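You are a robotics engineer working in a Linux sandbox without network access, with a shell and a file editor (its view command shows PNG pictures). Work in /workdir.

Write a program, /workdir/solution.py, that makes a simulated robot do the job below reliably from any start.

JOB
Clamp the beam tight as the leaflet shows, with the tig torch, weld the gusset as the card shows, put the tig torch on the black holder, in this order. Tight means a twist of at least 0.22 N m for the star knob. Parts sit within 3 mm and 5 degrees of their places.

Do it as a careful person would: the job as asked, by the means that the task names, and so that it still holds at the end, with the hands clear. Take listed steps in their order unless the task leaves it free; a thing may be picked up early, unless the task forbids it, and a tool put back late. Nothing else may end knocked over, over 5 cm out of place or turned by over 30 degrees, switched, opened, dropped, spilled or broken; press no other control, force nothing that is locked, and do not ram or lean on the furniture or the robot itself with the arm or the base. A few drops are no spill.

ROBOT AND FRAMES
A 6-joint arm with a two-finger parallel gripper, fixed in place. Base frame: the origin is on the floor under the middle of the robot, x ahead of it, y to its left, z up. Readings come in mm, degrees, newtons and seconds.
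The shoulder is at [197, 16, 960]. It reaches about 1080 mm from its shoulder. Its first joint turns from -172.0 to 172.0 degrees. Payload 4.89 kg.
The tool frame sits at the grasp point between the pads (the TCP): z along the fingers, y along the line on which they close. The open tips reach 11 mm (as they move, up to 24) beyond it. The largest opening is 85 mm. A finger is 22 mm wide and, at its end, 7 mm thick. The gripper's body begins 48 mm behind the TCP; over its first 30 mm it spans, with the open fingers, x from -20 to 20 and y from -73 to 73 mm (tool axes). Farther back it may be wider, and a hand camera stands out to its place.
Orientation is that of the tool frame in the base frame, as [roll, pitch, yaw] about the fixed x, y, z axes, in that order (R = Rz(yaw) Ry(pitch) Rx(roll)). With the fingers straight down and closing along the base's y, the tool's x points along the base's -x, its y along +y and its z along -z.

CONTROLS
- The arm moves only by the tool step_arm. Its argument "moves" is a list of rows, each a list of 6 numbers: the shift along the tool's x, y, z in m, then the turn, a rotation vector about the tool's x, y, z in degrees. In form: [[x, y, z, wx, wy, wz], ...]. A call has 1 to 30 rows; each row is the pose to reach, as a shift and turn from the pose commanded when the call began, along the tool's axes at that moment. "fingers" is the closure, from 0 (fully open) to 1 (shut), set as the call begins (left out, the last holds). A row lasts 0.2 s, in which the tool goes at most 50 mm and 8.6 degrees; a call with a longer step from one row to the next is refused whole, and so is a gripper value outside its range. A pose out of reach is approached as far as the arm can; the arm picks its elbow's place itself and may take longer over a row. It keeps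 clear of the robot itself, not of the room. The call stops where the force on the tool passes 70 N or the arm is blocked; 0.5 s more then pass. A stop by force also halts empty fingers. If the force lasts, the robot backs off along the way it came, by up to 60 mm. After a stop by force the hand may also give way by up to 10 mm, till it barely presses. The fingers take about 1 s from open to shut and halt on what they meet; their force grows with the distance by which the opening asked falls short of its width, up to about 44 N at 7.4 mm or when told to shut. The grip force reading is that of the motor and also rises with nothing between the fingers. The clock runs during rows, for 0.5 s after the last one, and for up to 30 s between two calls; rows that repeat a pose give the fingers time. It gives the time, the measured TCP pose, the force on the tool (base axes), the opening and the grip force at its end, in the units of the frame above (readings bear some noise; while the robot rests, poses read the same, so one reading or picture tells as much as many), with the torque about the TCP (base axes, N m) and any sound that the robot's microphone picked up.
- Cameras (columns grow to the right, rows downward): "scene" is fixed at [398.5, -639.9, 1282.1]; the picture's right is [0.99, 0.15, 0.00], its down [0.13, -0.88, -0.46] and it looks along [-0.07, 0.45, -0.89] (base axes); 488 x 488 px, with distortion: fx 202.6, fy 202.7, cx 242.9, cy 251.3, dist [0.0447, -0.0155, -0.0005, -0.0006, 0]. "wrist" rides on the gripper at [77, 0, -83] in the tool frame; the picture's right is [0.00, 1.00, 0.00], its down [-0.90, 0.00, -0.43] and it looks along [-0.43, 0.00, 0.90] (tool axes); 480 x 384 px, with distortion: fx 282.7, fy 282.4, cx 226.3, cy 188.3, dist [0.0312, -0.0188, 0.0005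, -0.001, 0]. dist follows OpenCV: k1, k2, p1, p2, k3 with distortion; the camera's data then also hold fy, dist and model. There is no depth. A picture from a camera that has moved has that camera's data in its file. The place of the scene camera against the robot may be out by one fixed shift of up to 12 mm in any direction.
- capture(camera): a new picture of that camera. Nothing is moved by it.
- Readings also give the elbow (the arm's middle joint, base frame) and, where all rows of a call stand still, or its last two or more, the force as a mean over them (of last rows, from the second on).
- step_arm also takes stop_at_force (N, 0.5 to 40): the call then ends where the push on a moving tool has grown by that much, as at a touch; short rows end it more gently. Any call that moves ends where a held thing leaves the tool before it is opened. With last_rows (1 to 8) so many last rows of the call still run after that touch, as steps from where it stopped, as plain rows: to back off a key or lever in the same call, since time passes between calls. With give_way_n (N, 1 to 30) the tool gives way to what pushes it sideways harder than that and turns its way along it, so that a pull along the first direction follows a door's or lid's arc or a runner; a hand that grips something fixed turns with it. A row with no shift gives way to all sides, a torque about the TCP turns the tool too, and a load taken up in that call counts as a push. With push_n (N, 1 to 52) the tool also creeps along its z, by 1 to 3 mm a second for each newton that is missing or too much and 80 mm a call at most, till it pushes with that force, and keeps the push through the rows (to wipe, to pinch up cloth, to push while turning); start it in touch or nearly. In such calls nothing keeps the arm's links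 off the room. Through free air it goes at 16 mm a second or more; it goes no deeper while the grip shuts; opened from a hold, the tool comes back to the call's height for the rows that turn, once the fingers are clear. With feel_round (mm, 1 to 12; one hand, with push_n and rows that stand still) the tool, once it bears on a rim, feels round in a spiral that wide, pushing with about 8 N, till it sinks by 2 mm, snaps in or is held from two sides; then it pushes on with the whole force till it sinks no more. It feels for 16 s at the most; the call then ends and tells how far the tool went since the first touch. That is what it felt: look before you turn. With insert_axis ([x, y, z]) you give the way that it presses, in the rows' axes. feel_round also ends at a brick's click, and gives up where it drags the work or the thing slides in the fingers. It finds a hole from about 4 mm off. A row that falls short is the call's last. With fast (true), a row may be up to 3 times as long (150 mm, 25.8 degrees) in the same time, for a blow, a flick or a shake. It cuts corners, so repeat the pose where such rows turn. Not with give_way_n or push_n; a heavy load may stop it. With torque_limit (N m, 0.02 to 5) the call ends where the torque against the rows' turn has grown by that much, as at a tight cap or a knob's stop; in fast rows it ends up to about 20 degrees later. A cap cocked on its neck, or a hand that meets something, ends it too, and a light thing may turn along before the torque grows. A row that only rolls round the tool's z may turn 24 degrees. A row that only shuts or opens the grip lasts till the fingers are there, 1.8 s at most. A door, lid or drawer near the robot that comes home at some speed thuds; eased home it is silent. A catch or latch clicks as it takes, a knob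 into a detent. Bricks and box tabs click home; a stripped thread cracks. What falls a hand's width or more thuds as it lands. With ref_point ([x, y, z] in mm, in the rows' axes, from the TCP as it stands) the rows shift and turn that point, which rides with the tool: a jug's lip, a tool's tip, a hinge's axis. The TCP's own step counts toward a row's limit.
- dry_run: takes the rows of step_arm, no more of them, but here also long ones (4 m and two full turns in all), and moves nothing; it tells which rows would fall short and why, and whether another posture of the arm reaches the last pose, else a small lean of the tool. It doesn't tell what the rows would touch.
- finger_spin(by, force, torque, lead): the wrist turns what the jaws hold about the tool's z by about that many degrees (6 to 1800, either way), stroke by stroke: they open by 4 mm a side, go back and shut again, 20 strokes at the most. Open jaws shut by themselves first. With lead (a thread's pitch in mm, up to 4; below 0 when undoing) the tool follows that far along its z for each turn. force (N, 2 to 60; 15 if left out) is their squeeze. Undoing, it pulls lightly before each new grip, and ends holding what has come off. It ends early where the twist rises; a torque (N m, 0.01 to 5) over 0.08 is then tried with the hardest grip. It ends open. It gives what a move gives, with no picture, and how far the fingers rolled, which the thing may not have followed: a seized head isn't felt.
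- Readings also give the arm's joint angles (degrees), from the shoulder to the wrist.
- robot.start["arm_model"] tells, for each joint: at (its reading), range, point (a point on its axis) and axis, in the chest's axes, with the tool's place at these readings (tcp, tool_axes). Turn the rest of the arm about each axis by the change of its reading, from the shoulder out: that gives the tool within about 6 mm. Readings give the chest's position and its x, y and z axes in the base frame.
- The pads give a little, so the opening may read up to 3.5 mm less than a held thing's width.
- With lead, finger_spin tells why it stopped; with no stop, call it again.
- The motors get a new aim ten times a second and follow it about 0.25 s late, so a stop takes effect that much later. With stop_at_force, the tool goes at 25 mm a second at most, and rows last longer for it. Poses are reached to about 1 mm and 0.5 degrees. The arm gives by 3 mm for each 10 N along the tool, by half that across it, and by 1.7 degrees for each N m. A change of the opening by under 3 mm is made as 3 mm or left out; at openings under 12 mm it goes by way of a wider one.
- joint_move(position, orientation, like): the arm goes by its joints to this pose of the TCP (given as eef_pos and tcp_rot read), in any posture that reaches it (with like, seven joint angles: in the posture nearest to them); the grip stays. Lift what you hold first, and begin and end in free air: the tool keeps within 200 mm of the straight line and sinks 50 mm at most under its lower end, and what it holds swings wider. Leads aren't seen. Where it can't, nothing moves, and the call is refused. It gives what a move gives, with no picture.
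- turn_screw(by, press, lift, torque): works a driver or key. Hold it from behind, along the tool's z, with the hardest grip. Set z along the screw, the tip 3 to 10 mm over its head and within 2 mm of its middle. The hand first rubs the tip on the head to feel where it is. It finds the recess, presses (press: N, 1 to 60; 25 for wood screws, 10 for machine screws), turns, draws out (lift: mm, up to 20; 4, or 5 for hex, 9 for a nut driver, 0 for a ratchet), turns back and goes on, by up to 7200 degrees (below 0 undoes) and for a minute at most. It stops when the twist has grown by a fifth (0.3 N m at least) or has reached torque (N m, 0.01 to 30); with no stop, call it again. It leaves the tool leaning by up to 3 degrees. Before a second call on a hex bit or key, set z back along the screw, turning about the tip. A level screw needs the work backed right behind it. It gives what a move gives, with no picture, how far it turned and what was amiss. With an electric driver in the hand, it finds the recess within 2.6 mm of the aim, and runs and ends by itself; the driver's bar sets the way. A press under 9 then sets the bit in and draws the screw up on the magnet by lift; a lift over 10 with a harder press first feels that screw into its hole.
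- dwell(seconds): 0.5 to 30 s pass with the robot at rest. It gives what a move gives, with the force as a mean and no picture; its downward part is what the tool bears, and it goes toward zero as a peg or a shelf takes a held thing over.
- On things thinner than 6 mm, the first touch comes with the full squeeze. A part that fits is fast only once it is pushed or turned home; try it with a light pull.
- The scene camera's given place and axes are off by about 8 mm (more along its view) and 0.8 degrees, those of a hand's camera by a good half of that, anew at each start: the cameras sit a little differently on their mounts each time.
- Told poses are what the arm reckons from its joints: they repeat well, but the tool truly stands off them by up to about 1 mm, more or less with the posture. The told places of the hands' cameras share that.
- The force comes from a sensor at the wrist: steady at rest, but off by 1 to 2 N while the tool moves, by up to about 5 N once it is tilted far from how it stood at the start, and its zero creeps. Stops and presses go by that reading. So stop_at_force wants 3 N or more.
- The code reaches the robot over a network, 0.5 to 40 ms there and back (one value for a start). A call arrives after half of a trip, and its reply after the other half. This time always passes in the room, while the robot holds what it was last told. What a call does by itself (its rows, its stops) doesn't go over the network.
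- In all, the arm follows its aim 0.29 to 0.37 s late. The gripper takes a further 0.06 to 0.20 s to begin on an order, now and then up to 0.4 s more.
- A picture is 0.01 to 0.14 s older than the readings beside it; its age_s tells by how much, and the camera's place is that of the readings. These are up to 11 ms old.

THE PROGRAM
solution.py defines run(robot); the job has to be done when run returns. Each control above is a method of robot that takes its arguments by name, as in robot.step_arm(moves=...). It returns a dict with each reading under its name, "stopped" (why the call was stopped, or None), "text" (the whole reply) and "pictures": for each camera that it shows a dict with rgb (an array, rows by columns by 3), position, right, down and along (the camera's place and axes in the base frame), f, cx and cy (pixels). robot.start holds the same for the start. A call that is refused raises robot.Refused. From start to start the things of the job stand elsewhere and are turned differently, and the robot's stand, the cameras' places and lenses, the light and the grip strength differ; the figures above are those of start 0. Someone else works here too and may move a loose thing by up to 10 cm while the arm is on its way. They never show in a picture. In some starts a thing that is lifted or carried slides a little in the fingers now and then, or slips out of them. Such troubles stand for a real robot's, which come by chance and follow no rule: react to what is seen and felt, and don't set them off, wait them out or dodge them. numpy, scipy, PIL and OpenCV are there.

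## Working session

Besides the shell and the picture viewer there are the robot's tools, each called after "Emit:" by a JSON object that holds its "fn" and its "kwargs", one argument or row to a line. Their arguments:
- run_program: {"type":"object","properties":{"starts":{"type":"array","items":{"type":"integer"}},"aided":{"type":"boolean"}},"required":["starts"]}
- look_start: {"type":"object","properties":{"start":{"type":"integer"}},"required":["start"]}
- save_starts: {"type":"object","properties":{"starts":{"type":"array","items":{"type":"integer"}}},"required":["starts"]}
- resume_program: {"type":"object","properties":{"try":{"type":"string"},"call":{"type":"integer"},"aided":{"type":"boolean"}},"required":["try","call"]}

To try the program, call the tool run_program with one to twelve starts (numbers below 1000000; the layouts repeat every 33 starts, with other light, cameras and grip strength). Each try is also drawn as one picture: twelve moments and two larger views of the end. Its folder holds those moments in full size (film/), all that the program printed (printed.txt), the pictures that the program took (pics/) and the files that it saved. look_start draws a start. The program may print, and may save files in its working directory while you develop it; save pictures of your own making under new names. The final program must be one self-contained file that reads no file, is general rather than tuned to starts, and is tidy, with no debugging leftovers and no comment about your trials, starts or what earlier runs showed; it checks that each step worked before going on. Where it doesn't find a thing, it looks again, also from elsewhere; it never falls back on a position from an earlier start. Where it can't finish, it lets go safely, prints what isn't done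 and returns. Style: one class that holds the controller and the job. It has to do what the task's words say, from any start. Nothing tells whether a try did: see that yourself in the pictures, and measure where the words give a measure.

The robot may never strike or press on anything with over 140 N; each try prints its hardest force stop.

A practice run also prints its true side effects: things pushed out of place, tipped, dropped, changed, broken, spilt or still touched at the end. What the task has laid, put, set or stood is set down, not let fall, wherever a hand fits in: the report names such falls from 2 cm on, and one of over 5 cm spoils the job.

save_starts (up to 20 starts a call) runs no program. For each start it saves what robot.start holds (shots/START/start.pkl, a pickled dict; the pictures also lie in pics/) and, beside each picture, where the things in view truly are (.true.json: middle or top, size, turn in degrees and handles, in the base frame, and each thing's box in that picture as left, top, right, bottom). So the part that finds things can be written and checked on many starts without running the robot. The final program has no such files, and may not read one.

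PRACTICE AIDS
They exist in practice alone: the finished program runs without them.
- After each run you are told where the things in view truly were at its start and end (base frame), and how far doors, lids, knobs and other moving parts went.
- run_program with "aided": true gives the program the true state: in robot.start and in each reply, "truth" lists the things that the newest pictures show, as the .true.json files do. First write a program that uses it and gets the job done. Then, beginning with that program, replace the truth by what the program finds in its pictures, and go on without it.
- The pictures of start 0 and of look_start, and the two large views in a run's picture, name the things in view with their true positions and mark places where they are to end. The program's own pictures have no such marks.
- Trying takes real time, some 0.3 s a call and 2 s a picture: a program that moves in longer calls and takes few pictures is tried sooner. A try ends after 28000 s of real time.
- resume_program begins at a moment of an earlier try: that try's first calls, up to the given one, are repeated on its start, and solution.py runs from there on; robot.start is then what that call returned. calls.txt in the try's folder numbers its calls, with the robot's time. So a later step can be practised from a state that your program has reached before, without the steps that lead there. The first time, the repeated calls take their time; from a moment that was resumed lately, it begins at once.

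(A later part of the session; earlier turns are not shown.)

Emit:
{"fn": "run_program", "kwargs": {
  "starts": [136,139,143,150,55,51,57,44,53,46,75,63],
  "aided": true
}}

```text
start 136: the program ran to its end; ended at 1276 s after 542 calls; force stops 0; side effects: none; picture: runs/032_start136/film.png
truly, at the start (base frame, mm): locating pin middle [647.0, 32.0, 762.0], turned 162.0 degrees; locating pin middle [970.0, 160.0, 762.0], turned -153.0 degrees; locating pin middle [764.0, 111.0, 762.0], turned 4.0 degrees; locating pin middle [973.0, -20.0, 762.0], turned 41.0 degrees; locating pin middle [724.0, 54.0, 762.0], turned -156.0 degrees; short square tube middle [613.0, -266.0, 752.0], turned -96.0 degrees; flat bar middle [675.0, -230.0, 756.0], turned -90.0 degrees; channel rib middle [942.0, -283.0, 752.0], turned 179.0 degrees; channel rib middle [797.0, 214.0, 752.0], turned 54.0 degrees; gusset middle [640.0, -27.0, 753.0], turned 3.0 degrees; clamp strap middle [846.0, -654.0, 746.0], turned -144.0 degrees; clamp strap middle [700.0, -463.0, 746.0], turned 179.0 degrees; star knob middle [935.0, -564.0, 752.0], turned -14.0 degrees; star knob middle [790.0, -518.0, 752.0], turned -71.0 degrees; tig torch middle [645.0, -547.0, 805.0], turned -90.0 degrees; black holder top [645.0, -545.0, 760.0], turned 90.0 degrees
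truly, at the end (base frame, mm): locating pin middle [773.0, -419.0, 767.0], turned 87.0 degrees; locating pin middle [773.0, -81.0, 767.0], turned 80.0 degrees; locating pin middle [751.0, -120.0, 767.0], turned -74.0 degrees; locating pin middle [751.0, -380.0, 767.0], turned -79.0 degrees; locating pin middle [852.0, -380.0, 767.0], turned -27.0 degrees; locating pin middle [852.0, -120.0, 768.0], turned 113.0 degrees; short square tube middle [773.0, -250.0, 770.0], turned -90.0 degrees; flat bar middle [840.0, -251.0, 770.0], turned -90.0 degrees; channel rib middle [811.0, -395.0, 770.0], turned -90.0 degrees; channel rib middle [812.0, -105.0, 770.0], turned -90.0 degrees; gusset middle [811.0, -249.0, 792.0], turned 90.0 degrees; clamp strap middle [811.0, -356.0, 789.0], turned -90.0 degrees; clamp strap middle [811.0, -145.0, 789.0], turned 90.0 degrees; star knob middle [810.0, -145.0, 808.0], turned -22.0 degrees; star knob middle [810.0, -355.0, 808.0], turned -33.0 degrees; tig torch middle [646.0, -547.0, 805.0], turned -90.0 degrees
The pin slipped out of the fingers.
The beam is clamped, the gusset is welded and the tig torch is on its holder.

start 139: the program ran to its end; ended at 979 s after 371 calls; force stops 0; side effects: none; picture: runs/032_start139/film.png
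truly, at the start (base frame, mm): locating pin middle [776.0, 116.0, 762.0], turned -71.0 degrees; locating pin middle [363.0, -118.0, 762.0], turned -2.0 degrees; locating pin middle [707.0, 119.0, 762.0], turned -121.0 degrees; locating pin middle [615.0, 225.0, 762.0], turned -146.0 degrees; locating pin middle [707.0, 267.0, 762.0], turned 86.0 degrees; locating pin middle [762.0, -258.0, 762.0], turned -20.0 degrees; short square tube middle [418.0, -185.0, 752.0], turned -91.0 degrees; flat bar middle [567.0, 25.0, 752.0], turned -178.0 degrees; channel rib middle [371.0, 79.0, 752.0], turned 9.0 degrees; channel rib middle [507.0, 98.0, 752.0], turned -34.0 degrees; gusset middle [542.0, 247.0, 753.0], turned -51.0 degrees; clamp strap middle [532.0, -491.0, 746.0], turned -57.0 degrees; clamp strap middle [652.0, -501.0, 746.0], turned -102.0 degrees; star knob middle [706.0, -385.0, 752.0], turned 128.0 degrees; star knob middle [469.0, -354.0, 752.0], turned 179.0 degrees; tig torch middle [445.0, -497.0, 805.0], turned -90.0 degrees
truly, at the end (base frame, mm): locating pin middle [551.0, -329.0, 767.0], turned 153.0 degrees; locating pin middle [572.0, -368.0, 767.0], turned -76.0 degrees; locating pin middle [652.0, -69.0, 767.0], turned -136.0 degrees; locating pin middle [572.0, -30.0, 767.0], turned 102.0 degrees; locating pin middle [551.0, -69.0, 767.0], turned -19.0 degrees; locating pin middle [652.0, -329.0, 767.0], turned -80.0 degrees; short square tube middle [572.0, -200.0, 770.0], turned -90.0 degrees; flat bar middle [639.0, -199.0, 770.0], turned 90.0 degrees; channel rib middle [608.0, -55.0, 770.0], turned -90.0 degrees; channel rib middle [609.0, -344.0, 770.0], turned -90.0 degrees; gusset middle [610.0, -199.0, 792.0], turned -90.0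 degrees; clamp strap middle [610.0, -94.0, 789.0], turned 90.0 degrees; clamp strap middle [610.0, -304.0, 789.0], turned -90.0 degrees; star knob middle [610.0, -305.0, 808.0], turned -148.0 degrees; star knob middle [610.0, -95.0, 808.0], turned -92.0 degrees; tig torch middle [446.0, -498.0, 805.0], turned -90.0 degrees
The beam is clamped, the gusset is welded and the tig torch is on its holder.

start 143: the program ran to its end; ended at 1184 s after 464 calls; force stops 0; side effects: none; picture: runs/032_start143/film.png
truly, at the start (base frame, mm): locating pin middle [647.0, 140.0, 762.0], turned 170.0 degrees; locating pin middle [827.0, 293.0, 762.0], turned 71.0 degrees; locating pin middle [853.0, 83.0, 762.0], turned -62.0 degrees; locating pin middle [626.0, -32.0, 762.0], turned 17.0 degrees; locating pin middle [724.0, 154.0, 762.0], turned 84.0 degrees; locating pin middle [853.0, -74.0, 748.0], turned 89.0 degrees; short square tube middle [548.0, -202.0, 752.0], turned -90.0 degrees; flat bar middle [713.0, 18.0, 752.0], turned 177.0 degrees; channel rib middle [928.0, 73.0, 752.0], turned 84.0 degrees; channel rib middle [660.0, 84.0, 752.0], turned 72.0 degrees; gusset middle [603.0, 254.0, 753.0], turned -24.0 degrees; clamp strap middle [925.0, -363.0, 746.0], turned -175.0 degrees; clamp strap middle [698.0, -441.0, 746.0], turned -89.0 degrees; star knob middle [818.0, -458.0, 752.0], turned 177.0 degrees; star knob middle [885.0, -531.0, 752.0], turned -31.0 degrees; tig torch middle [595.0, -497.0, 805.0], turned -90.0 degrees
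truly, at the end (base frame, mm): locating pin middle [701.0, -329.0, 767.0], turned 65.0 degrees; locating pin middle [722.0, -30.0, 767.0], turned -33.0 degrees; locating pin middle [723.0, -369.0, 767.0], turned -47.0 degrees; locating pin middle [802.0, -329.0, 767.0], turned -43.0 degrees; locating pin middle [802.0, -69.0, 767.0], turned -7.0 degrees; locating pin middle [701.0, -69.0, 767.0], turned 55.0 degrees; short square tube middle [722.0, -201.0, 770.0], turned -90.0 degrees; flat bar middle [789.0, -200.0, 770.0], turned 90.0 degrees; channel rib middle [761.0, -54.0, 770.0], turned 90.0 degrees; channel rib middle [760.0, -344.0, 770.0], turned -90.0 degrees; gusset middle [760.0, -200.0, 792.0], turned -90.0 degrees; clamp strap middle [761.0, -94.0, 789.0], turned 90.0 degrees; clamp strap middle [760.0, -304.0, 789.0], turned -90.0 degrees; star knob middle [760.0, -305.0, 808.0], turned -88.0 degrees; star knob middle [760.0, -95.0, 808.0], turned 32.0 degrees; tig torch middle [595.0, -498.0, 805.0], turned -90.0 degrees
The beam is clamped, the gusset is welded and the tig torch is on its holder.

start 150: the program ran to its end; ended at 1398 s after 523 calls; force stops 0; side effects: none; picture: runs/032_start150/film.png
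truly, at the start (base frame, mm): locating pin middle [362.0, 716.0, 762.0], turned -143.0 degrees; locating pin middle [96.0, 675.0, 762.0], turned -69.0 degrees; locating pin middle [117.0, 425.0, 762.0], turned -77.0 degrees; locating pin middle [215.0, 579.0, 762.0], turned 31.0 degrees; locating pin middle [292.0, 702.0, 762.0], turned 84.0 degrees; locating pin middle [166.0, 533.0, 762.0], turned 41.0 degrees; short square tube middle [393.0, 207.0, 752.0], turned -44.0 degrees; flat bar middle [454.0, 266.0, 752.0], turned -45.0 degrees; channel rib middle [411.0, 645.0, 752.0], turned -91.0 degrees; channel rib middle [165.0, 675.0, 752.0], turned -166.0 degrees; gusset middle [230.0, 482.0, 753.0], turned 19.0 degrees; clamp strap middle [637.0, 105.0, 746.0], turned -156.0 degrees; clamp strap middle [877.0, 248.0, 746.0], turned 30.0 degrees; star knob middle [690.0, 188.0, 752.0], turned -107.0 degrees; star knob middle [745.0, 124.0, 752.0], turned 28.0 degrees; tig torch middle [596.0, 34.0, 805.0], turned -45.0 degrees
truly, at the end (base frame, mm): locating pin middle [623.0, 298.0, 767.0], turned 178.0 degrees; locating pin middle [368.0, 411.0, 767.0], turned -167.0 degrees; locating pin middle [595.0, 215.0, 767.0], turned -159.0 degrees; locating pin middle [440.0, 482.0, 767.0], turned -67.0 degrees; locating pin middle [356.0, 454.0, 767.0], turned 77.0 degrees; locating pin middle [552.0, 227.0, 767.0], turned -19.0 degrees; short square tube middle [476.0, 334.0, 770.0], turned -45.0 degrees; flat bar middle [524.0, 381.0, 770.0], turned -45.0 degrees; channel rib middle [605.0, 259.0, 770.0], turned 135.0 degrees; channel rib middle [401.0, 465.0, 770.0], turned -45.0 degrees; gusset middle [502.0, 362.0, 792.0], turned -45.0 degrees; clamp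 strap middle [576.0, 287.0, 789.0], turned 135.0 degrees; clamp strap middle [428.0, 436.0, 789.0], turned 135.0 degrees; star knob middle [576.0, 286.0, 807.0], turned -103.0 degrees; star knob middle [428.0, 435.0, 808.0], turned -171.0 degrees; tig torch middle [596.0, 34.0, 805.0], turned -45.0 degrees
The star knob slipped out of the fingers.
The beam is clamped, the gusset is welded and the tig torch is on its holder.

start 55: the program ran to its end; ended at 1908 s after 737 calls; force stops 0; side effects: none; picture: runs/032_start55/film.png
truly, at the start (base frame, mm): locating pin middle [904.0, 200.0, 762.0], turned -160.0 degrees; locating pin middle [928.0, 115.0, 762.0], turned -72.0 degrees; locating pin middle [942.0, 354.0, 762.0], turned -8.0 degrees; locating pin middle [641.0, 329.0, 762.0], turned -172.0 degrees; locating pin middle [714.0, 322.0, 762.0], turned 170.0 degrees; locating pin middle [731.0, 370.0, 762.0], turned 160.0 degrees; short square tube middle [618.0, -71.0, 752.0], turned -92.0 degrees; flat bar middle [675.0, -80.0, 756.0], turned -90.0 degrees; channel rib middle [950.0, 31.0, 752.0], turned -40.0 degrees; channel rib middle [739.0, 233.0, 752.0], turned -176.0 degrees; gusset middle [657.0, 178.0, 753.0], turned 23.0 degrees; clamp strap middle [900.0, -416.0, 746.0], turned -26.0 degrees; clamp strap middle [699.0, -366.0, 746.0], turned -3.0 degrees; star knob middle [756.0, -360.0, 752.0], turned 27.0 degrees; star knob middle [829.0, -448.0, 752.0], turned -71.0 degrees; tig torch middle [645.0, -397.0, 805.0], turned -90.0 degrees
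truly, at the end (base frame, mm): locating pin middle [852.0, 30.0, 767.0], turned -178.0 degrees; locating pin middle [852.0, -230.0, 767.0], turned -49.0 degrees; locating pin middle [751.0, 30.0, 767.0], turned -16.0 degrees; locating pin middle [751.0, -230.0, 767.0], turned 82.0 degrees; locating pin middle [773.0, -269.0, 767.0], turned 88.0 degrees; locating pin middle [772.0, 69.0, 767.0], turned 54.0 degrees; short square tube middle [772.0, -100.0, 770.0], turned -90.0 degrees; flat bar middle [840.0, -100.0, 770.0], turned -90.0 degrees; channel rib middle [810.0, 45.0, 770.0], turned 90.0 degrees; channel rib middle [811.0, -245.0, 770.0], turned 90.0 degrees; gusset middle [810.0, -101.0, 792.0], turned 91.0 degrees; clamp strap middle [811.0, -205.0, 789.0], turned 90.0 degrees; clamp strap middle [811.0, 5.0, 789.0], turned 90.0 degrees; star knob middle [810.0, -205.0, 808.0], turned 94.0 degrees; star knob middle [810.0, 5.0, 807.0], turned -26.0 degrees; tig torch middle [645.0, -398.0, 805.0], turned -91.0 degrees
The pin slipped out of the fingers.
The rib slipped out of the fingers.
The rib slipped out of the fingers.
The beam is clamped, the gusset is welded and the tig torch is on its holder.

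start 51: the program ran to its end; ended at 1192 s after 448 calls; force stops 0; side effects: none; picture: runs/032_start51/film.png
truly, at the start (base frame, mm): locating pin middle [362.0, 716.0, 762.0], turned -143.0 degrees; locating pin middle [96.0, 675.0, 762.0], turned -69.0 degrees; locating pin middle [117.0, 425.0, 762.0], turned -77.0 degrees; locating pin middle [215.0, 579.0, 762.0], turned 31.0 degrees; locating pin middle [292.0, 702.0, 762.0], turned 84.0 degrees; locating pin middle [166.0, 533.0, 762.0], turned 41.0 degrees; short square tube middle [393.0, 207.0, 752.0], turned -44.0 degrees; flat bar middle [454.0, 266.0, 752.0], turned -45.0 degrees; channel rib middle [411.0, 645.0, 752.0], turned -91.0 degrees; channel rib middle [165.0, 675.0, 752.0], turned -166.0 degrees; gusset middle [230.0, 482.0, 753.0], turned 19.0 degrees; clamp strap middle [637.0, 105.0, 746.0], turned -156.0 degrees; clamp strap middle [877.0, 248.0, 746.0], turned 30.0 degrees; star knob middle [690.0, 188.0, 752.0], turned -107.0 degrees; star knob middle [745.0, 124.0, 752.0], turned 28.0 degrees; tig torch middle [596.0, 34.0, 805.0], turned -45.0 degrees
truly, at the end (base frame, mm): locating pin middle [624.0, 299.0, 767.0], turned -158.0 degrees; locating pin middle [369.0, 411.0, 767.0], turned -168.0 degrees; locating pin middle [595.0, 215.0, 767.0], turned -159.0 degrees; locating pin middle [440.0, 483.0, 767.0], turned -56.0 degrees; locating pin middle [356.0, 454.0, 767.0], turned 77.0 degrees; locating pin middle [552.0, 227.0, 767.0], turned -65.0 degrees; short square tube middle [476.0, 334.0, 770.0], turned -45.0 degrees; flat bar middle [523.0, 382.0, 770.0], turned -45.0 degrees; channel rib middle [606.0, 260.0, 770.0], turned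 135.0 degrees; channel rib middle [400.0, 464.0, 770.0], turned -45.0 degrees; gusset middle [502.0, 362.0, 792.0], turned -45.0 degrees; clamp strap middle [577.0, 287.0, 789.0], turned -45.0 degrees; clamp strap middle [428.0, 436.0, 789.0], turned 135.0 degrees; star knob middle [576.0, 286.0, 807.0], turned -101.0 degrees; star knob middle [428.0, 435.0, 808.0], turned 140.0 degrees; tig torch middle [596.0, 35.0, 805.0], turned -45.0 degrees
The square tube slipped out of the fingers.
The beam is clamped, the gusset is welded and the tig torch is on its holder.

start 57: the program ran to its end; ended at 1267 s after 538 calls; force stops 0; side effects: none; picture: runs/032_start57/film.png
truly, at the start (base frame, mm): locating pin middle [706.0, -444.0, 762.0], turned -97.0 degrees; locating pin middle [553.0, -521.0, 748.0], turned -132.0 degrees; locating pin middle [603.0, -438.0, 762.0], turned 10.0 degrees; locating pin middle [666.0, -480.0, 762.0], turned -38.0 degrees; locating pin middle [580.0, -514.0, 762.0], turned -147.0 degrees; locating pin middle [687.0, -184.0, 762.0], turned -21.0 degrees; short square tube middle [314.0, -323.0, 752.0], turned -133.0 degrees; flat bar middle [350.0, -392.0, 756.0], turned -135.0 degrees; channel rib middle [835.0, -296.0, 752.0], turned -105.0 degrees; channel rib middle [647.0, -390.0, 752.0], turned 32.0 degrees; gusset middle [575.0, -137.0, 753.0], turned 117.0 degrees; clamp strap middle [137.0, -681.0, 746.0], turned -67.0 degrees; clamp strap middle [223.0, -820.0, 746.0], turned 9.0 degrees; star knob middle [493.0, -670.0, 752.0], turned 161.0 degrees; star knob middle [350.0, -756.0, 752.0], turned 154.0 degrees; tig torch middle [104.0, -596.0, 805.0], turned -135.0 degrees
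truly, at the end (base frame, mm): locating pin middle [298.0, -553.0, 767.0], turned -165.0 degrees; locating pin middle [481.0, -369.0, 767.0], turned 170.0 degrees; locating pin middle [553.0, -440.0, 767.0], turned 26.0 degrees; locating pin middle [286.0, -595.0, 767.0], turned -113.0 degrees; locating pin middle [369.0, -624.0, 767.0], turned -161.0 degrees; locating pin middle [525.0, -356.0, 767.0], turned -126.0 degrees; short square tube middle [405.0, -476.0, 770.0], turned -135.0 degrees; flat bar middle [452.0, -524.0, 770.0], turned -135.0 degrees; channel rib middle [329.0, -605.0, 770.0], turned -135.0 degrees; channel rib middle [535.0, -401.0, 770.0], turned -135.0 degrees; gusset middle [431.0, -503.0, 792.0], turned 45.0 degrees; clamp strap middle [505.0, -428.0, 789.0], turned 45.0 degrees; clamp strap middle [356.0, -577.0, 789.0], turned 45.0 degrees; star knob middle [357.0, -576.0, 808.0], turned 172.0 degrees; star knob middle [506.0, -428.0, 807.0], turned 156.0 degrees; tig torch middle [104.0, -596.0, 805.0], turned -135.0 degrees
The beam is clamped, the gusset is welded and the tig torch is on its holder.

start 44: the program ran to its end; ended at 1209 s after 479 calls; force stops 0; side effects: none; picture: runs/032_start44/film.png
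truly, at the start (base frame, mm): locating pin middle [647.0, 140.0, 762.0], turned 170.0 degrees; locating pin middle [827.0, 293.0, 762.0], turned 71.0 degrees; locating pin middle [853.0, 83.0, 762.0], turned -62.0 degrees; locating pin middle [626.0, -32.0, 762.0], turned 17.0 degrees; locating pin middle [725.0, 154.0, 762.0], turned 84.0 degrees; locating pin middle [853.0, -74.0, 748.0], turned 89.0 degrees; short square tube middle [548.0, -202.0, 752.0], turned -90.0 degrees; flat bar middle [713.0, 18.0, 752.0], turned 177.0 degrees; channel rib middle [928.0, 72.0, 752.0], turned 84.0 degrees; channel rib middle [660.0, 84.0, 752.0], turned 72.0 degrees; gusset middle [604.0, 254.0, 753.0], turned -24.0 degrees; clamp strap middle [925.0, -363.0, 746.0], turned -175.0 degrees; clamp strap middle [697.0, -441.0, 746.0], turned -89.0 degrees; star knob middle [818.0, -458.0, 752.0], turned 177.0 degrees; star knob middle [884.0, -531.0, 752.0], turned -31.0 degrees; tig torch middle [595.0, -497.0, 805.0], turned -90.0 degrees
truly, at the end (base frame, mm): locating pin middle [701.0, -330.0, 767.0], turned 65.0 degrees; locating pin middle [723.0, -31.0, 767.0], turned -33.0 degrees; locating pin middle [722.0, -369.0, 767.0], turned -40.0 degrees; locating pin middle [802.0, -330.0, 767.0], turned -51.0 degrees; locating pin middle [802.0, -70.0, 767.0], turned -14.0 degrees; locating pin middle [701.0, -70.0, 767.0], turned 56.0 degrees; short square tube middle [723.0, -200.0, 770.0], turned -90.0 degrees; flat bar middle [789.0, -201.0, 770.0], turned 90.0 degrees; channel rib middle [761.0, -55.0, 770.0], turned 90.0 degrees; channel rib middle [761.0, -345.0, 770.0], turned -90.0 degrees; gusset middle [761.0, -200.0, 792.0], turned -90.0 degrees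; clamp strap middle [760.0, -96.0, 789.0], turned 90.0 degrees; clamp strap middle [760.0, -306.0, 789.0], turned -90.0 degrees; star knob middle [760.0, -305.0, 808.0], turned -84.0 degrees; star knob middle [760.0, -95.0, 808.0], turned 35.0 degrees; tig torch middle [595.0, -498.0, 805.0], turned -90.0 degrees
The beam is clamped, the gusset is welded and the tig torch is on its holder.

start 53: the program ran to its end; ended at 1066 s after 404 calls; force stops 0; side effects: none; picture: runs/032_start53/film.png
truly, at the start (base frame, mm): locating pin middle [609.0, 16.0, 762.0], turned 65.0 degrees; locating pin middle [482.0, 126.0, 762.0], turned -37.0 degrees; locating pin middle [616.0, 66.0, 762.0], turned 110.0 degrees; locating pin middle [574.0, 246.0, 762.0], turned 127.0 degrees; locating pin middle [848.0, -202.0, 762.0], turned 33.0 degrees; locating pin middle [602.0, -176.0, 749.0], turned -94.0 degrees; short square tube middle [507.0, -177.0, 752.0], turned -94.0 degrees; flat bar middle [575.0, -180.0, 756.0], turned -90.0 degrees; channel rib middle [762.0, 257.0, 752.0], turned -151.0 degrees; channel rib middle [643.0, 157.0, 752.0], turned 50.0 degrees; gusset middle [555.0, 127.0, 753.0], turned -85.0 degrees; clamp strap middle [526.0, -376.0, 746.0], turned -95.0 degrees; clamp strap middle [750.0, -584.0, 746.0], turned 32.0 degrees; star knob middle [677.0, -473.0, 752.0], turned 83.0 degrees; star knob middle [636.0, -559.0, 752.0], turned -77.0 degrees; tig torch middle [545.0, -497.0, 805.0], turned -90.0 degrees
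truly, at the end (base frame, mm): locating pin middle [672.0, -368.0, 767.0], turned -10.0 degrees; locating pin middle [651.0, -329.0, 767.0], turned -149.0 degrees; locating pin middle [752.0, -69.0, 767.0], turned 20.0 degrees; locating pin middle [672.0, -30.0, 767.0], turned 22.0 degrees; locating pin middle [752.0, -329.0, 767.0], turned -35.0 degrees; locating pin middle [651.0, -69.0, 767.0], turned 148.0 degrees; short square tube middle [672.0, -200.0, 770.0], turned -90.0 degrees; flat bar middle [739.0, -200.0, 770.0], turned -90.0 degrees; channel rib middle [710.0, -54.0, 770.0], turned 90.0 degrees; channel rib middle [709.0, -344.0, 770.0], turned -90.0 degrees; gusset middle [710.0, -200.0, 792.0], turned -91.0 degrees; clamp strap middle [710.0, -304.0, 789.0], turned -90.0 degrees; clamp strap middle [709.0, -94.0, 789.0], turned -90.0 degrees; star knob middle [710.0, -305.0, 807.0], turned 93.0 degrees; star knob middle [710.0, -95.0, 808.0], turned 34.0 degrees; tig torch middle [545.0, -498.0, 805.0], turned -90.0 degrees
The beam is clamped, the gusset is welded and the tig torch is on its holder.

start 46: the program ran to its end; ended at 1102 s after 427 calls; force stops 0; side effects: none; picture: runs/032_start46/film.png
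truly, at the start (base frame, mm): locating pin middle [683.0, -367.0, 762.0], turned 84.0 degrees; locating pin middle [808.0, -317.0, 762.0], turned 169.0 degrees; locating pin middle [611.0, -753.0, 762.0], turned 91.0 degrees; locating pin middle [674.0, -627.0, 762.0], turned -45.0 degrees; locating pin middle [710.0, -260.0, 762.0], turned 162.0 degrees; locating pin middle [831.0, -353.0, 748.0], turned 137.0 degrees; short square tube middle [315.0, -516.0, 752.0], turned 42.0 degrees; flat bar middle [403.0, -561.0, 754.0], turned -122.0 degrees; channel rib middle [630.0, -213.0, 752.0], turned 9.0 degrees; channel rib middle [667.0, -299.0, 752.0], turned 159.0 degrees; gusset middle [587.0, -368.0, 753.0], turned 122.0 degrees; clamp strap middle [302.0, -800.0, 746.0], turned 51.0 degrees; clamp strap middle [388.0, -868.0, 746.0], turned -61.0 degrees; star knob middle [180.0, -940.0, 752.0], turned -8.0 degrees; star knob middle [563.0, -779.0, 752.0], turned 166.0 degrees; tig torch middle [175.0, -737.0, 805.0], turned -135.0 degrees
truly, at the end (base frame, mm): locating pin middle [356.0, -737.0, 767.0], turned 9.0 degrees; locating pin middle [594.0, -498.0, 767.0], turned 64.0 degrees; locating pin middle [440.0, -766.0, 767.0], turned 16.0 degrees; locating pin middle [624.0, -582.0, 767.0], turned -142.0 degrees; locating pin middle [368.0, -694.0, 767.0], turned 57.0 degrees; locating pin middle [552.0, -510.0, 767.0], turned 167.0 degrees; short square tube middle [474.0, -617.0, 770.0], turned 45.0 degrees; flat bar middle [522.0, -664.0, 770.0], turned -135.0 degrees; channel rib middle [604.0, -541.0, 770.0], turned -135.0 degrees; channel rib middle [398.0, -745.0, 770.0], turned 45.0 degrees; gusset middle [501.0, -644.0, 792.0], turned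 44.0 degrees; clamp strap middle [427.0, -719.0, 789.0], turned 45.0 degrees; clamp strap middle [576.0, -569.0, 789.0], turned 45.0 degrees; star knob middle [576.0, -569.0, 807.0], turned 22.0 degrees; star knob middle [428.0, -718.0, 807.0], turned 153.0 degrees; tig torch middle [175.0, -737.0, 805.0], turned -135.0 degrees
The beam is clamped, the gusset is welded and the tig torch is on its holder.

start 75: the program ran to its end; ended at 1036 s after 393 calls; force stops 0; side effects: none; picture: runs/032_start75/film.png
truly, at the start (base frame, mm): locating pin middle [804.0, 477.0, 762.0], turned 162.0 degrees; locating pin middle [618.0, 221.0, 762.0], turned -121.0 degrees; locating pin middle [749.0, 419.0, 762.0], turned -177.0 degrees; locating pin middle [564.0, 259.0, 762.0], turned 32.0 degrees; locating pin middle [611.0, 121.0, 762.0], turned 32.0 degrees; locating pin middle [855.0, 110.0, 762.0], turned 140.0 degrees; short square tube middle [517.0, 18.0, 752.0], turned -88.0 degrees; flat bar middle [575.0, 20.0, 756.0], turned -90.0 degrees; channel rib middle [678.0, 477.0, 752.0], turned -95.0 degrees; channel rib middle [784.0, 224.0, 752.0], turned 176.0 degrees; gusset middle [540.0, 348.0, 753.0], turned 87.0 degrees; clamp strap middle [848.0, -79.0, 746.0], turned -120.0 degrees; clamp strap middle [715.0, -310.0, 746.0], turned 137.0 degrees; star knob middle [838.0, -252.0, 752.0], turned 107.0 degrees; star knob middle [604.0, -186.0, 752.0], turned -11.0 degrees; tig torch middle [545.0, -297.0, 805.0], turned -90.0 degrees
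truly, at the end (base frame, mm): locating pin middle [651.0, -130.0, 767.0], turned 58.0 degrees; locating pin middle [672.0, 169.0, 767.0], turned -129.0 degrees; locating pin middle [651.0, 130.0, 767.0], turned 99.0 degrees; locating pin middle [672.0, -169.0, 767.0], turned -42.0 degrees; locating pin middle [752.0, -130.0, 767.0], turned -103.0 degrees; locating pin middle [752.0, 130.0, 767.0], turned 95.0 degrees; short square tube middle [673.0, 0.0, 770.0], turned -90.0 degrees; flat bar middle [740.0, 0.0, 770.0], turned -90.0 degrees; channel rib middle [712.0, -145.0, 770.0], turned 90.0 degrees; channel rib middle [711.0, 145.0, 770.0], turned -90.0 degrees; gusset middle [710.0, 0.0, 792.0], turned 90.0 degrees; clamp strap middle [711.0, 105.0, 789.0], turned 90.0 degrees; clamp strap middle [711.0, -104.0, 789.0], turned -90.0 degrees; star knob middle [710.0, -105.0, 808.0], turned -87.0 degrees; star knob middle [710.0, 105.0, 807.0], turned -37.0 degrees; tig torch middle [546.0, -298.0, 805.0], turned -90.0 degrees
The beam is clamped, the gusset is welded and the tig torch is on its holder.

start 63: the program ran to its end; ended at 1284 s after 509 calls; force stops 0; side effects: none; picture: runs/032_start63/film.png
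truly, at the start (base frame, mm): locating pin middle [873.0, -39.0, 762.0], turned 42.0 degrees; locating pin middle [929.0, 100.0, 762.0], turned 73.0 degrees; locating pin middle [689.0, 18.0, 762.0], turned -38.0 degrees; locating pin middle [703.0, 108.0, 762.0], turned 98.0 degrees; locating pin middle [640.0, -46.0, 762.0], turned 114.0 degrees; locating pin middle [904.0, 188.0, 748.0], turned -46.0 degrees; short square tube middle [604.0, -241.0, 752.0], turned -82.0 degrees; flat bar middle [675.0, -230.0, 756.0], turned -90.0 degrees; channel rib middle [834.0, 213.0, 752.0], turned 88.0 degrees; channel rib middle [928.0, 43.0, 752.0], turned -160.0 degrees; gusset middle [630.0, 75.0, 753.0], turned -82.0 degrees; clamp strap middle [752.0, -524.0, 746.0], turned -110.0 degrees; clamp strap middle [880.0, -616.0, 746.0], turned -65.0 degrees; star knob middle [591.0, -476.0, 752.0], turned 150.0 degrees; star knob middle [891.0, -515.0, 752.0], turned -92.0 degrees; tig torch middle [645.0, -547.0, 805.0], turned -90.0 degrees
truly, at the end (base frame, mm): locating pin middle [852.0, -380.0, 767.0], turned 19.0 degrees; locating pin middle [773.0, -81.0, 767.0], turned -32.0 degrees; locating pin middle [852.0, -120.0, 767.0], turned -127.0 degrees; locating pin middle [751.0, -380.0, 767.0], turned 54.0 degrees; locating pin middle [773.0, -419.0, 767.0], turned 32.0 degrees; locating pin middle [751.0, -120.0, 767.0], turned 139.0 degrees; short square tube middle [772.0, -250.0, 770.0], turned -90.0 degrees; flat bar middle [840.0, -250.0, 770.0], turned -90.0 degrees; channel rib middle [809.0, -105.0, 770.0], turned 90.0 degrees; channel rib middle [811.0, -395.0, 770.0], turned 90.0 degrees; gusset middle [811.0, -249.0, 792.0], turned -90.0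 degrees; clamp strap middle [810.0, -355.0, 789.0], turned -90.0 degrees; clamp strap middle [810.0, -145.0, 789.0], turned -90.0 degrees; star knob middle [810.0, -355.0, 807.0], turned 141.0 degrees; star knob middle [810.0, -145.0, 807.0], turned -92.0 degrees; tig torch middle [646.0, -548.0, 805.0], turned -90.0 degrees
The rib slipped out of the fingers.
The beam is clamped, the gusset is welded and the tig torch is on its holder.
```

```bash
cd /workdir && export OMP_NUM_THREADS=1 && cp -r src src_bak5 && cat sq.sh; ./rep.sh $(ls runs | grep ^032) | cut -c1-230 | grep -v "seam\|touch" | head -150
```

```text
#!/bin/bash
sed -e 's/  */ /g; s/\[ /[/g; s/-0\. /0 /g; s/ 0\. / 0 /g; s/array(//g; s/wrist_force[^|]*| //; s/reply step_arm//' | cut -c1-${1:-200}
## 032_start136
[66 t=82] survey missing [226.6 259.4] [] [('pin', [91.8, 194.8, -10. , -4.4, 90. ]))] 144
[94 t=150] lower False [0.1 -0.7 11.9 0.1 0.2 0.1]
[99 t=155] lower False [0.4 0 13.9 0.1 0.2 0.1]
[120 t=185] lower False [0 0.3 13.8 0 0 0.2]
[125 t=190] lower False [-0.5 -0.2 14.2 0 0 0.2]
[130 t=196] lower False [0.6 -0.5 12.8 -0.3 -0.1 0.2]
[150 t=227] lower False [0.3 0 14.3 0 0 -0.3]
[155 t=232] lower False [-0.4 0.1 14.1 0 0 0.2]
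[160 t=237] lower False [0.7 0.3 14.3 0 0 0.2]
[180 t=268] lower False [-0.4 0.4 14.2 -0.1 0.2 0.2]
[185 t=272] lower False [0.2 0.2 14.2 -0.1 0.2 0.1]
[190 t=277] lower False [0.2 0.3 14.3 0.1 -0.5 0.1]
[197 t=286] plan PARK [-142.4 351.7 -10. -4.4 90. ] pin [91.8 194.8 -10. -4.4 90. ] c0.0 lean 0/0 skew 0 open 30/24 1s
[206 t=302] plan PARK [-142.4 351.6 -10. -4. 90. ] pin [91.8 194.6 -10.7 -4. 89.1] c0.0 lean 0/1 skew 0 open 30/24 1s
[229 t=341] plan pin [-142.2 351.9 -10. -4. 90. ] c6.6 lean 50/40 skew 0 open 30/24 1s
[238 t=352]  eef_pos: [709.4, 90.5, 913.0] | tcp_rot: [179.7, -46.6, 175.4] | width: 0.0 | heard: thud | stopped in row 8: the held thing left the tool; the commanded pose is now the measured one
[248 t=374] locate pin [-133. 343.9 -11.5 -4.8 86.6] -> WIDE upset [[-119.5, 358.5, -10. , 153.6, 90. ])] 30s d[1. -0.2 -0.4 0.8 0 0 ] sup 0.24 col 0.67 seen 296
[248 t=374] plan pin [-119.5 358.5 -10. 153.6 90. ] c7.0 lean 50/40 skew 0 open 30/24 2s
[256 t=393] plan pin [-119.6 358.4 -10. 153.5 90. ] c7.0 lean 50/40 skew 0 open 30/24 2s
[271 t=427] sits pin d[2.6 0.3 0 0. 0 0. ] sup 0.74 col 0.76 seen 40
[280 t=444] SITS True d[-0.2 0 0 -0.1 0.3 0 ] sup 0.73 col 0.61 seen 178
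[324 t=518] held [0. 0 0 0 0 -0.] w 8.0 true [-0.1 -0.6 3.1] tilt 0/0
[326 t=525] lower True [0.4 -0.4 3.3 0 0.1 0 ]
[329 t=528] sits flat bar d[1.7 0 0. 0 0. 0.1] sup 0.72 col 0.89 seen 179
[354 t=574] held [0. 0 0. 0 0 0.] w 24.8 true [-2.6 -0.5 -0.8] tilt 0/0
[369 t=602] held [-1.9 0 2.3 0 -0.6 0 ] w 19.9 true [1.1 0.6 -3. ] tilt 1/1 CHANGED
[371 t=606] lower True [-0.4 0.1 -2.5 0.2 0.1 -0.1]
[394 t=642] plan PUSH [-100.8 -213.4 -18. -0.8 0 ] [-120.8 -178.8 -18. -0.8 0 ] [-100.8 -213.4 18.1 -120.8 180. ] c3.2 2s
[399 t=658] plan PUSH [-100.9 -213.3 -18. -0.8 0 ] [-120.9 -178.6 -18. -0.8 0 ] [-100.9 -213.3 18.1 -120.8 180. ] c3.2 3s
[404 t=669]  eef_pos: [682.7, -430.6, 775.0] | tcp_rot: [-179.7, -0.3, -120.5] | width: 0.0
[446 t=928] plan PARK [-60. -250. -18. -43.3 0 ] star knob [132.8 -314.1 -18. 46.7 0 ] c3.3 lean 35/35 skew 0 open 49/43 1s
[451 t=936] plan PARK [-60. -250. -18. -42.8 0 ] star knob [132.5 -314.3 -18. 47.2 0 ] c3.3 lean 35/35 skew 0 open 49/43 1s
[527 t=1252] held [0. 0 0 0. 0 -0.] w 22.0 true [0.2 0.6 4.7] tilt 2/0
[532 t=1262] lower False [-0.4 -0.2 6.2 -0.7 -0.6 -0.1]
## 032_start139
[66 t=85] survey missing [243.6 194.5] [] [] 137
[217 t=367] lower True [-0.4 -0.6 1.7 0.1 -0.1 0.1]
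[341 t=920] held [0. 0 0 0 0 -0.] w 21.9 true [-2.9 -0.2 0.1] tilt 0/0
## 032_start143
[66 t=84] survey missing [249.4 216.6] [] [('pin', [78.8, 126.6, -10. , -1.3, 90. ]))] 136
[142 t=237] plan PARK [138.3 120.8 -10. 58.7 90. ] pin [78.8 126.6 -10. -1.3 90. ] c0.4 lean 0/0 skew 0 open 30/24 2s
[151 t=254] plan PARK [138.5 120.7 -10. 59.2 90. ] pin [78.8 126.2 -10. -0.8 90. ] c0.4 lean 0/0 skew 0 open 30/24 1s
[174 t=296] plan pin [138.7 121.9 -10.2 59.8 89.1] c7.4 lean 30/59 skew 0 open 30/24 0s
[214 t=370] plan flat bar [-38.4 218.7 -18.6 87.4 2.2] c7.6 lean 2/0 skew 0 open 17/16 2s
[223 t=388] plan flat bar [-38.4 218.3 -18.1 87.4 0.3] c6.8 lean 20/20 skew 0 open 14/16 2s
[300 t=536] plan PUSH [173.5 -163.1 -18. 5.4 0 ] [173.5 -123.1 -18. 5.4 0 ] [180.1 -162.4 19.6 -174.6 170. ] c3.5 1s
[305 t=548] plan PUSH [173.3 -163.2 -18. 5.3 0 ] [173.3 -123.2 -18. 5.3 0 ] [179.9 -162.6 19.6 -174.7 170. ] c3.5 1s
[310 t=557]  eef_pos: [933.3, -323.0, 776.4] | tcp_rot: [-179.7, 10.0, -174.5] | width: 0.0
[324 t=581] locate strap [174.8 -125.8 -18. 5.3 0 ] -> WIDE [[183.1, -159.8, -18. , 4.7, 0 ])] 44s d[0.1 -0.2 -0.1 0 0. -0.8] sup 0.24 col 0.25 seen 658
[324 t=581] plan PUSH [183.1 -159.8 -18. 4.7 0 ] [173.4 -40.2 -18. 4.7 0 ] [189.7 -159.2 19.6 -175.3 170. ] c4.3 2s
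[328 t=591] plan PUSH [183.2 -159.9 -18. 4.7 0 ] [173.4 -40.3 -18. 4.7 0 ] [189.8 -159.4 19.6 -175.3 170. ] c4.3 2s
[333 t=601]  eef_pos: [933.1, -238.0, 777.4] | tcp_rot: [-179.8, 10.3, -175.3] | width: 0.0
[346 t=632] grasped sup 0.90 n 36 w 22.0 true [-1.9 -0.4 0.2] tilt 180/0
[349 t=638] held [0. 0 0 0 0 0.] w 22.0 true [-0.6 -0.8 0.3] tilt 180/0
[366 t=668] lower True [-1.1 0.3 8.1 0.1 0.2 0.2]
[375 t=853] plan PARK [0. -250. -18. 29. 0.] star knob [132.9 -331.4 -18. 29. 0 ] c0.5 lean 15/15 skew 0 open 49/43 0s
## 032_start150
[74 t=102] survey missing [207. 207.] [] [] 117
[86 t=139] lower True [-0.8 0.1 2. 0.1 -0.2 -0.2]
[188 t=310] plan flat bar [-92.2 -33.1 -18. 180. 0 ] c7.5 lean 0/0 skew 0 open 22/16 3s
[197 t=329] plan flat bar [-92.1 -33. -18. 180. 0 ] c7.5 lean 0/0 skew 0 open 22/16 3s
[278 t=481] plan PUSH [194.9 -344.9 -18. 165.3 0 ] [142.9 -374.9 -18. 165.3 0 ] [191.3 -366.7 20.4 165.3 160. ] c5.3 11s
[283 t=504] plan PUSH [194.4 -344.5 -18. 165.3 0 ] [142.4 -374.5 -18. 165.3 0 ] [190.9 -366.3 20.4 165.3 160. ] c5.4 10s
[288 t=522]  eef_pos: [878.8, 177.5, 779.3] | tcp_rot: [179.9, 20.6, -149.7] | width: 0.0
[339 t=776]  eef_pos: [642.9, 285.5, 874.6] | tcp_rot: [179.9, 0.2, 59.1] | width: 0.0 | stopped in row 12: the held thing left the tool; the commanded pose is now the measured one
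[357 t=808] locate star knob [53.4 -152.8 12.6 74.1 0.2] -> WIDE upset [[55.8, -283.5, 7. , 61. , 180. ])] 60s d[0.2 -0.1 0 0. 0 4. ] sup 0.38 col 0.38 seen 538
[357 t=808] plan PARK [70.7 -303.6 -2.6 121. 90. ] star knob [55.8 -283.5 7. 61. 180. ] c9.2 lean 52/38 skew 0 open 49/43 68s
[365 t=853] plan PARK [60. -340. 7. 31.4 180. ] star knob [55.8 -283.9 6.3 61.4 179.9] c1.8 lean 0/0 skew 0 open 49/43 2s
[372 t=867] grasped sup 0.77 n 26 w 35.1 true [0.9 1. -0.3] tilt 180/0
[375 t=870] held [0. 0 0 0 0. -0.] w 35.1 true [0.9 0.8 0.6] tilt 179/0
[388 t=895] plan PARK [54. -350.9 -2.6 -28.8 90. ] star knob [59.3 -340.3 7. 31.2 180. ] c8.8 lean 52/38 skew 0 open 49/43 76s
[395 t=936] grasped sup 0.63 n 34 w 35.1 true [-0.8 1.3 1.3] tilt 180/0
[400 t=946] lower True [2.4 -1.2 0 0 0.1 0.1]
[411 t=968] locate star knob [54. -350.9 -2.6 -28.8 90. ] -> WIDE upset [[57.8, -351.8, -0.5, 150.5, 90.8])] 36s d[-0.1 0 0.1 -0.1 0.4 0 ] sup 0.38 col 0.57 seen 372
[411 t=968] plan PARK [60. -340. -18. 160.7 0 ] star knob [57.8 -351.8 -0.5 150.5 90.8] c6.6 lean 43/48 skew 0 open 49/43 0s
[419 t=986] plan PARK [60. -340. -18. 160.7 0 ] star knob [57.7 -352. -0.3 151. 91. ] c6.6 lean 43/48 skew 0 open 49/43 57s
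[431 t=1037] take False 85.3
[431 t=1037] plan PARK [60. -340. -18. 160.9 0 ] star knob [57.7 -351.7 -0.1 150.9 90.7] c6.6 lean 43/48 skew 0 open 49/43 46s
[466 t=1129] lower True [0.9 0.6 8.1 0.1 0 -0.2]
## 032_start44
[68 t=87] survey missing [249.4 216.6] [] [('pin', [78.6, 126.7, -10. , -1.6, 90. ]))] 124
[111 t=181] lower False [0 0.5 13.6 0.1 0.1 0.1]
[116 t=186] lower False [0. 0.1 13.9 -0.2 -0.2 -0.4]
[121 t=191] lower False [0.2 0.5 13.8 0.3 0 0.1]
[158 t=252] plan PARK [138.2 120.8 -10. 58.4 90. ] pin [78.6 126.7 -10. -1.6 90. ] c0.4 lean 0/0 skew 0 open 30/24 2s
[167 t=269] plan PARK [138.5 120.7 -10. 59.2 90. ] pin [78.9 126.4 -11.2 -0.8 88.5] c0.4 lean 0/2 skew 0 open 30/24 1s
[190 t=311] plan pin [138.8 120.3 -10.5 59.2 90. ] c7.6 lean 30/60 skew 0 open 30/24 0s
[230 t=386] plan flat bar [-38.2 218.7 -18.9 87.5 2.5] c7.7 lean 2/0 skew 0 open 17/16 2s
[239 t=404] plan flat bar [-38.4 218.3 -17.6 87.5 0.4] c6.8 lean 0/0 skew 0 open 14/16 2s
[254 t=434] take False 84.7
[254 t=434] plan flat bar [-38.8 218. -17.2 87.5 0.4] c7.5 lean 20/20 skew 0 open 17/16 2s
[331 t=582] plan PUSH [173.5 -163.1 -18. 5.3 0 ] [173.5 -123.1 -18. 5.3 0 ] [180.1 -162.5 19.6 -174.7 170. ] c3.5 1s
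[336 t=594] plan PUSH [173.5 -163.1 -18. 5.3 0 ] [173.5 -123.1 -18. 5.3 0 ] [180.2 -162.5 19.6 -174.7 170. ] c3.5 3s
[341 t=604]  eef_pos: [933.8, -325.5, 776.7] | tcp_rot: [-179.8, 10.3, -175.0] | width: 0.0
[355 t=628] locate strap [175.6 -125.2 -18. 5.3 0 ] -> WIDE [[178.6, -95.4, -18. , 131.9, 0 ])] 41s d[0.2 0.2 0 0. 0 0.1] sup 0.73 col 0.78 seen 660
[362 t=639] grasped sup 0.92 n 28 w 22.0 true [-0.1 -0.5 -0.1] tilt 180/0
[365 t=646] held [0. 0 0 0 0. -0.] w 22.0 true [-0.2 0 -0.5] tilt 180/0
[391 t=874] plan PARK [0. -250. -18. 29.9 0 ] star knob [133. -331.6 -18. 29.9 0 ] c0.5 lean 15/15 skew 0 open 49/43 0s
## 032_start46
[66 t=83] survey missing [210.8 227.2] [] [('pin', [35.9, 415.7, -10. , 91.4, 90. ]))] 125
[69 t=109] hover pin d[0.2 -0.3 0 0. 0 0. ] sup 0.41 col 0.58 seen 53
[141 t=228] plan pin [35.9 415.7 -10. 91.4 90. ] c7.6 lean 30/60 skew 0 open 30/24 1s
[150 t=245] plan pin [36.3 415.7 -10. 92. 90. ] c7.1 lean 40/50 skew 0 open 30/24 1s
[166 t=275] sits pin d[4. -0.7 0 0. 0 0. ] sup 0.58 col 0.73 seen 39
[175 t=294] SITS True d[-0.3 0.2 0 0.3 0.4 0 ] sup 0.66 col 0.63 seen 179
[217 t=369] held [0. 0 0 0 0 0.] w 8.0 true [-0.3 -0.6 -2.3] tilt 0/0
[219 t=377] lower True [0.1 0.1 -1.9 -0.1 0.3 0 ]
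[298 t=520] plan PARK [-30. -250. -18. 31.4 0 ] star knob [147.6 -52.4 -18. 31.4 0 ] c0.1 lean 2/2 skew 0 open 49/43 0s
[339 t=770] plan PARK [-60. -310. -18. 36.9 0 ] star knob [-9.2 -437.3 -18. 36.9 0 ] c0.2 lean 7/8 skew 0 open 49/43 0s
## 032_start51
[75 t=102] survey missing [207. 207.] [] [] 116
[160 t=261] held [0. 0 0 0 0 0.] w 15.6 true [0.7 0.7 2.5] tilt 0/0
[162 t=266] lower True [0 -0.2 3.3 0.1 0 0 ]
[182 t=297]  eef_pos: [392.9, 206.9, 799.8] | tcp_rot: [180.0, 0.0, -43.8] | width: 0.0 | stopped in row 5: the held thing left the tool; the commanded pose is now the measured one
[192 t=318] take False 85.2
[207 t=371] plan flat bar [-92.2 -33.3 -18. 180. 0 ] c7.5 lean 0/0 skew 0 open 22/16 3s
[216 t=391] plan flat bar [-92.3 -33. -18. 179.9 0 ] c7.5 lean 0/0 skew 0 open 22/16 5s
[260 t=481] lower False [-0.1 1.1 25. 0.1 0.1 0 ]
[265 t=486] lower False [0. 0.5 25. 0.1 0.1 0 ]
[313 t=573] locate strap [-76.8 -276.5 -18. 159.4 0 ] -> WIDE [[-32.7, -305.2, -18. , 157.3, 0 ])] 46s d[0. 0 0 0. 0 -0.1] sup 0.42 col 0.39 seen 633
[313 t=573] take False 85.2
[325 t=596] lower True [0.5 0.2 2. 0.2 0 0 ]
[328 t=599] plan PUSH [194.2 -344.7 -18. 165.2 0 ] [142.3 -374.7 -18. 165.2 0 ] [190.7 -366.5 20.4 165.2 160. ] c5.2 10s
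[333 t=621] plan PUSH [194.2 -344.9 -18. 165.3 0 ] [142.3 -374.9 -18. 165.3 0 ] [190.7 -366.7 20.4 165.3 160. ] c5.1 17s
[338 t=642]  eef_pos: [880.1, 176.2, 778.6] | tcp_rot: [-180.0, 20.7, -149.6] | width: 0.0
[436 t=1173] held [-0.7 0 0.3 0 2.4 0 ] w 22.0 true [-0.1 0 2. ] tilt 3/2 CHANGED
[438 t=1179] lower True [0. 0.2 1.8 0 -0.3 0 ]
## 032_start53
[66 t=85] survey missing [165.1 156.9] [] [('pin', [-76.3, 24.4, -12.1, -179.7, 83.8]))] 124
[141 t=232] plan PARK [-157.5 470.1 -10. -179.7 90. ] pin [-76.3 24.4 -12.1 -179.7 83.8] c0.3 lean 10/4 skew 0 open 30/24 3s
[150 t=252] plan PARK [-157.5 470.1 -10. -179.8 90. ] pin [-75.7 24.2 -12.1 -179.8 84.2] c0.4 lean 10/4 skew 0 open 30/24 2s
[173 t=294] plan pin [-158.8 470.5 -10. -179.9 90. ] c7.1 lean 40/50 skew 0 open 30/24 2s
[326 t=571] lower True [-0.9 -0.4 8.1 -0.2 0 0.1]
## 032_start55
[64 t=81] survey missing [245.2 228.8] [] [] 118
[87 t=129]  eef_pos: [908.1, 200.0, 818.8] | tcp_rot: [179.8, -10.3, 164.6] | width: 0.0 | stopped in row 5: the held thing left the tool; the commanded pose is now the measured one
[97 t=146] take False 85.1
[242 t=386]  eef_pos: [924.6, -65.3, 876.3] | tcp_rot: [-179.9, -0.1, 90.5] | width: 0.0 | stopped in row 10: the held thing left the tool; the commanded pose is now the measured one
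[261 t=430] locate rib [122.9 34.4 -16.3 -179.5 0.1] -> WIDE upset [] 95s d[0.2 -0.9 0.3 -1.7 0.7 -3.4] sup 0.13 col 0.27 seen 190
[351 t=562] survey missing [245.2 228.8] ['rib'] [] 254
[382 t=664] plan PARK [35.1 -238.6 6. 156. 90. ] rib [144.7 -127.1 14.1 128.6 160. ] c4.6 lean 25/45 skew 0 open 39/33 3s
[392 t=687] plan PARK [35.1 -238.6 6. -24.2 90. ] rib [145. -126.9 14.2 -51.4 160.7] c4.4 lean 35/36 skew 0 open 39/33 2s
[399 t=706] grasped sup 0.93 n 16 w 24.9 true [1. -0.7 0.8] tilt 161/19
[416 t=742] plan rib [35.4 -238.4 6. -24.5 90. ] c6.9 lean 60/30 skew 0 open 39/33 39s
[425 t=785]  eef_pos: [825.4, -364.8, 896.3] | tcp_rot: [-179.9, -59.8, 65.7] | width: 0.0 | stopped in row 5: the held thing left the tool; the commanded pose is now the measured one
[444 t=828] locate rib [35.7 -238.9 6.4 -24.2 89.8] -> WIDE upset [[109. , -251.9, 7. , 77.8, 180. ])] 86s d[0 -0.2 0 0.2 0 0 ] sup 0.49 col 0.59 seen 430
[444 t=828] plan PARK [-60. -370. 7. 77.8 180. ] rib [109. -251.9 7. 77.8 180. ] c2.1 lean 20/20 skew 0 open 62/56 5s
[452 t=871] plan PARK [-60. -370. 7. 77.6 180. ] rib [109.2 -251.9 7. 77.6 180. ] c2.1 lean 20/20 skew 0 open 62/56 6s
[459 t=891] grasped sup 0.82 n 61 w 48.0 true [0.2 0 1.4] tilt 180/1
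```

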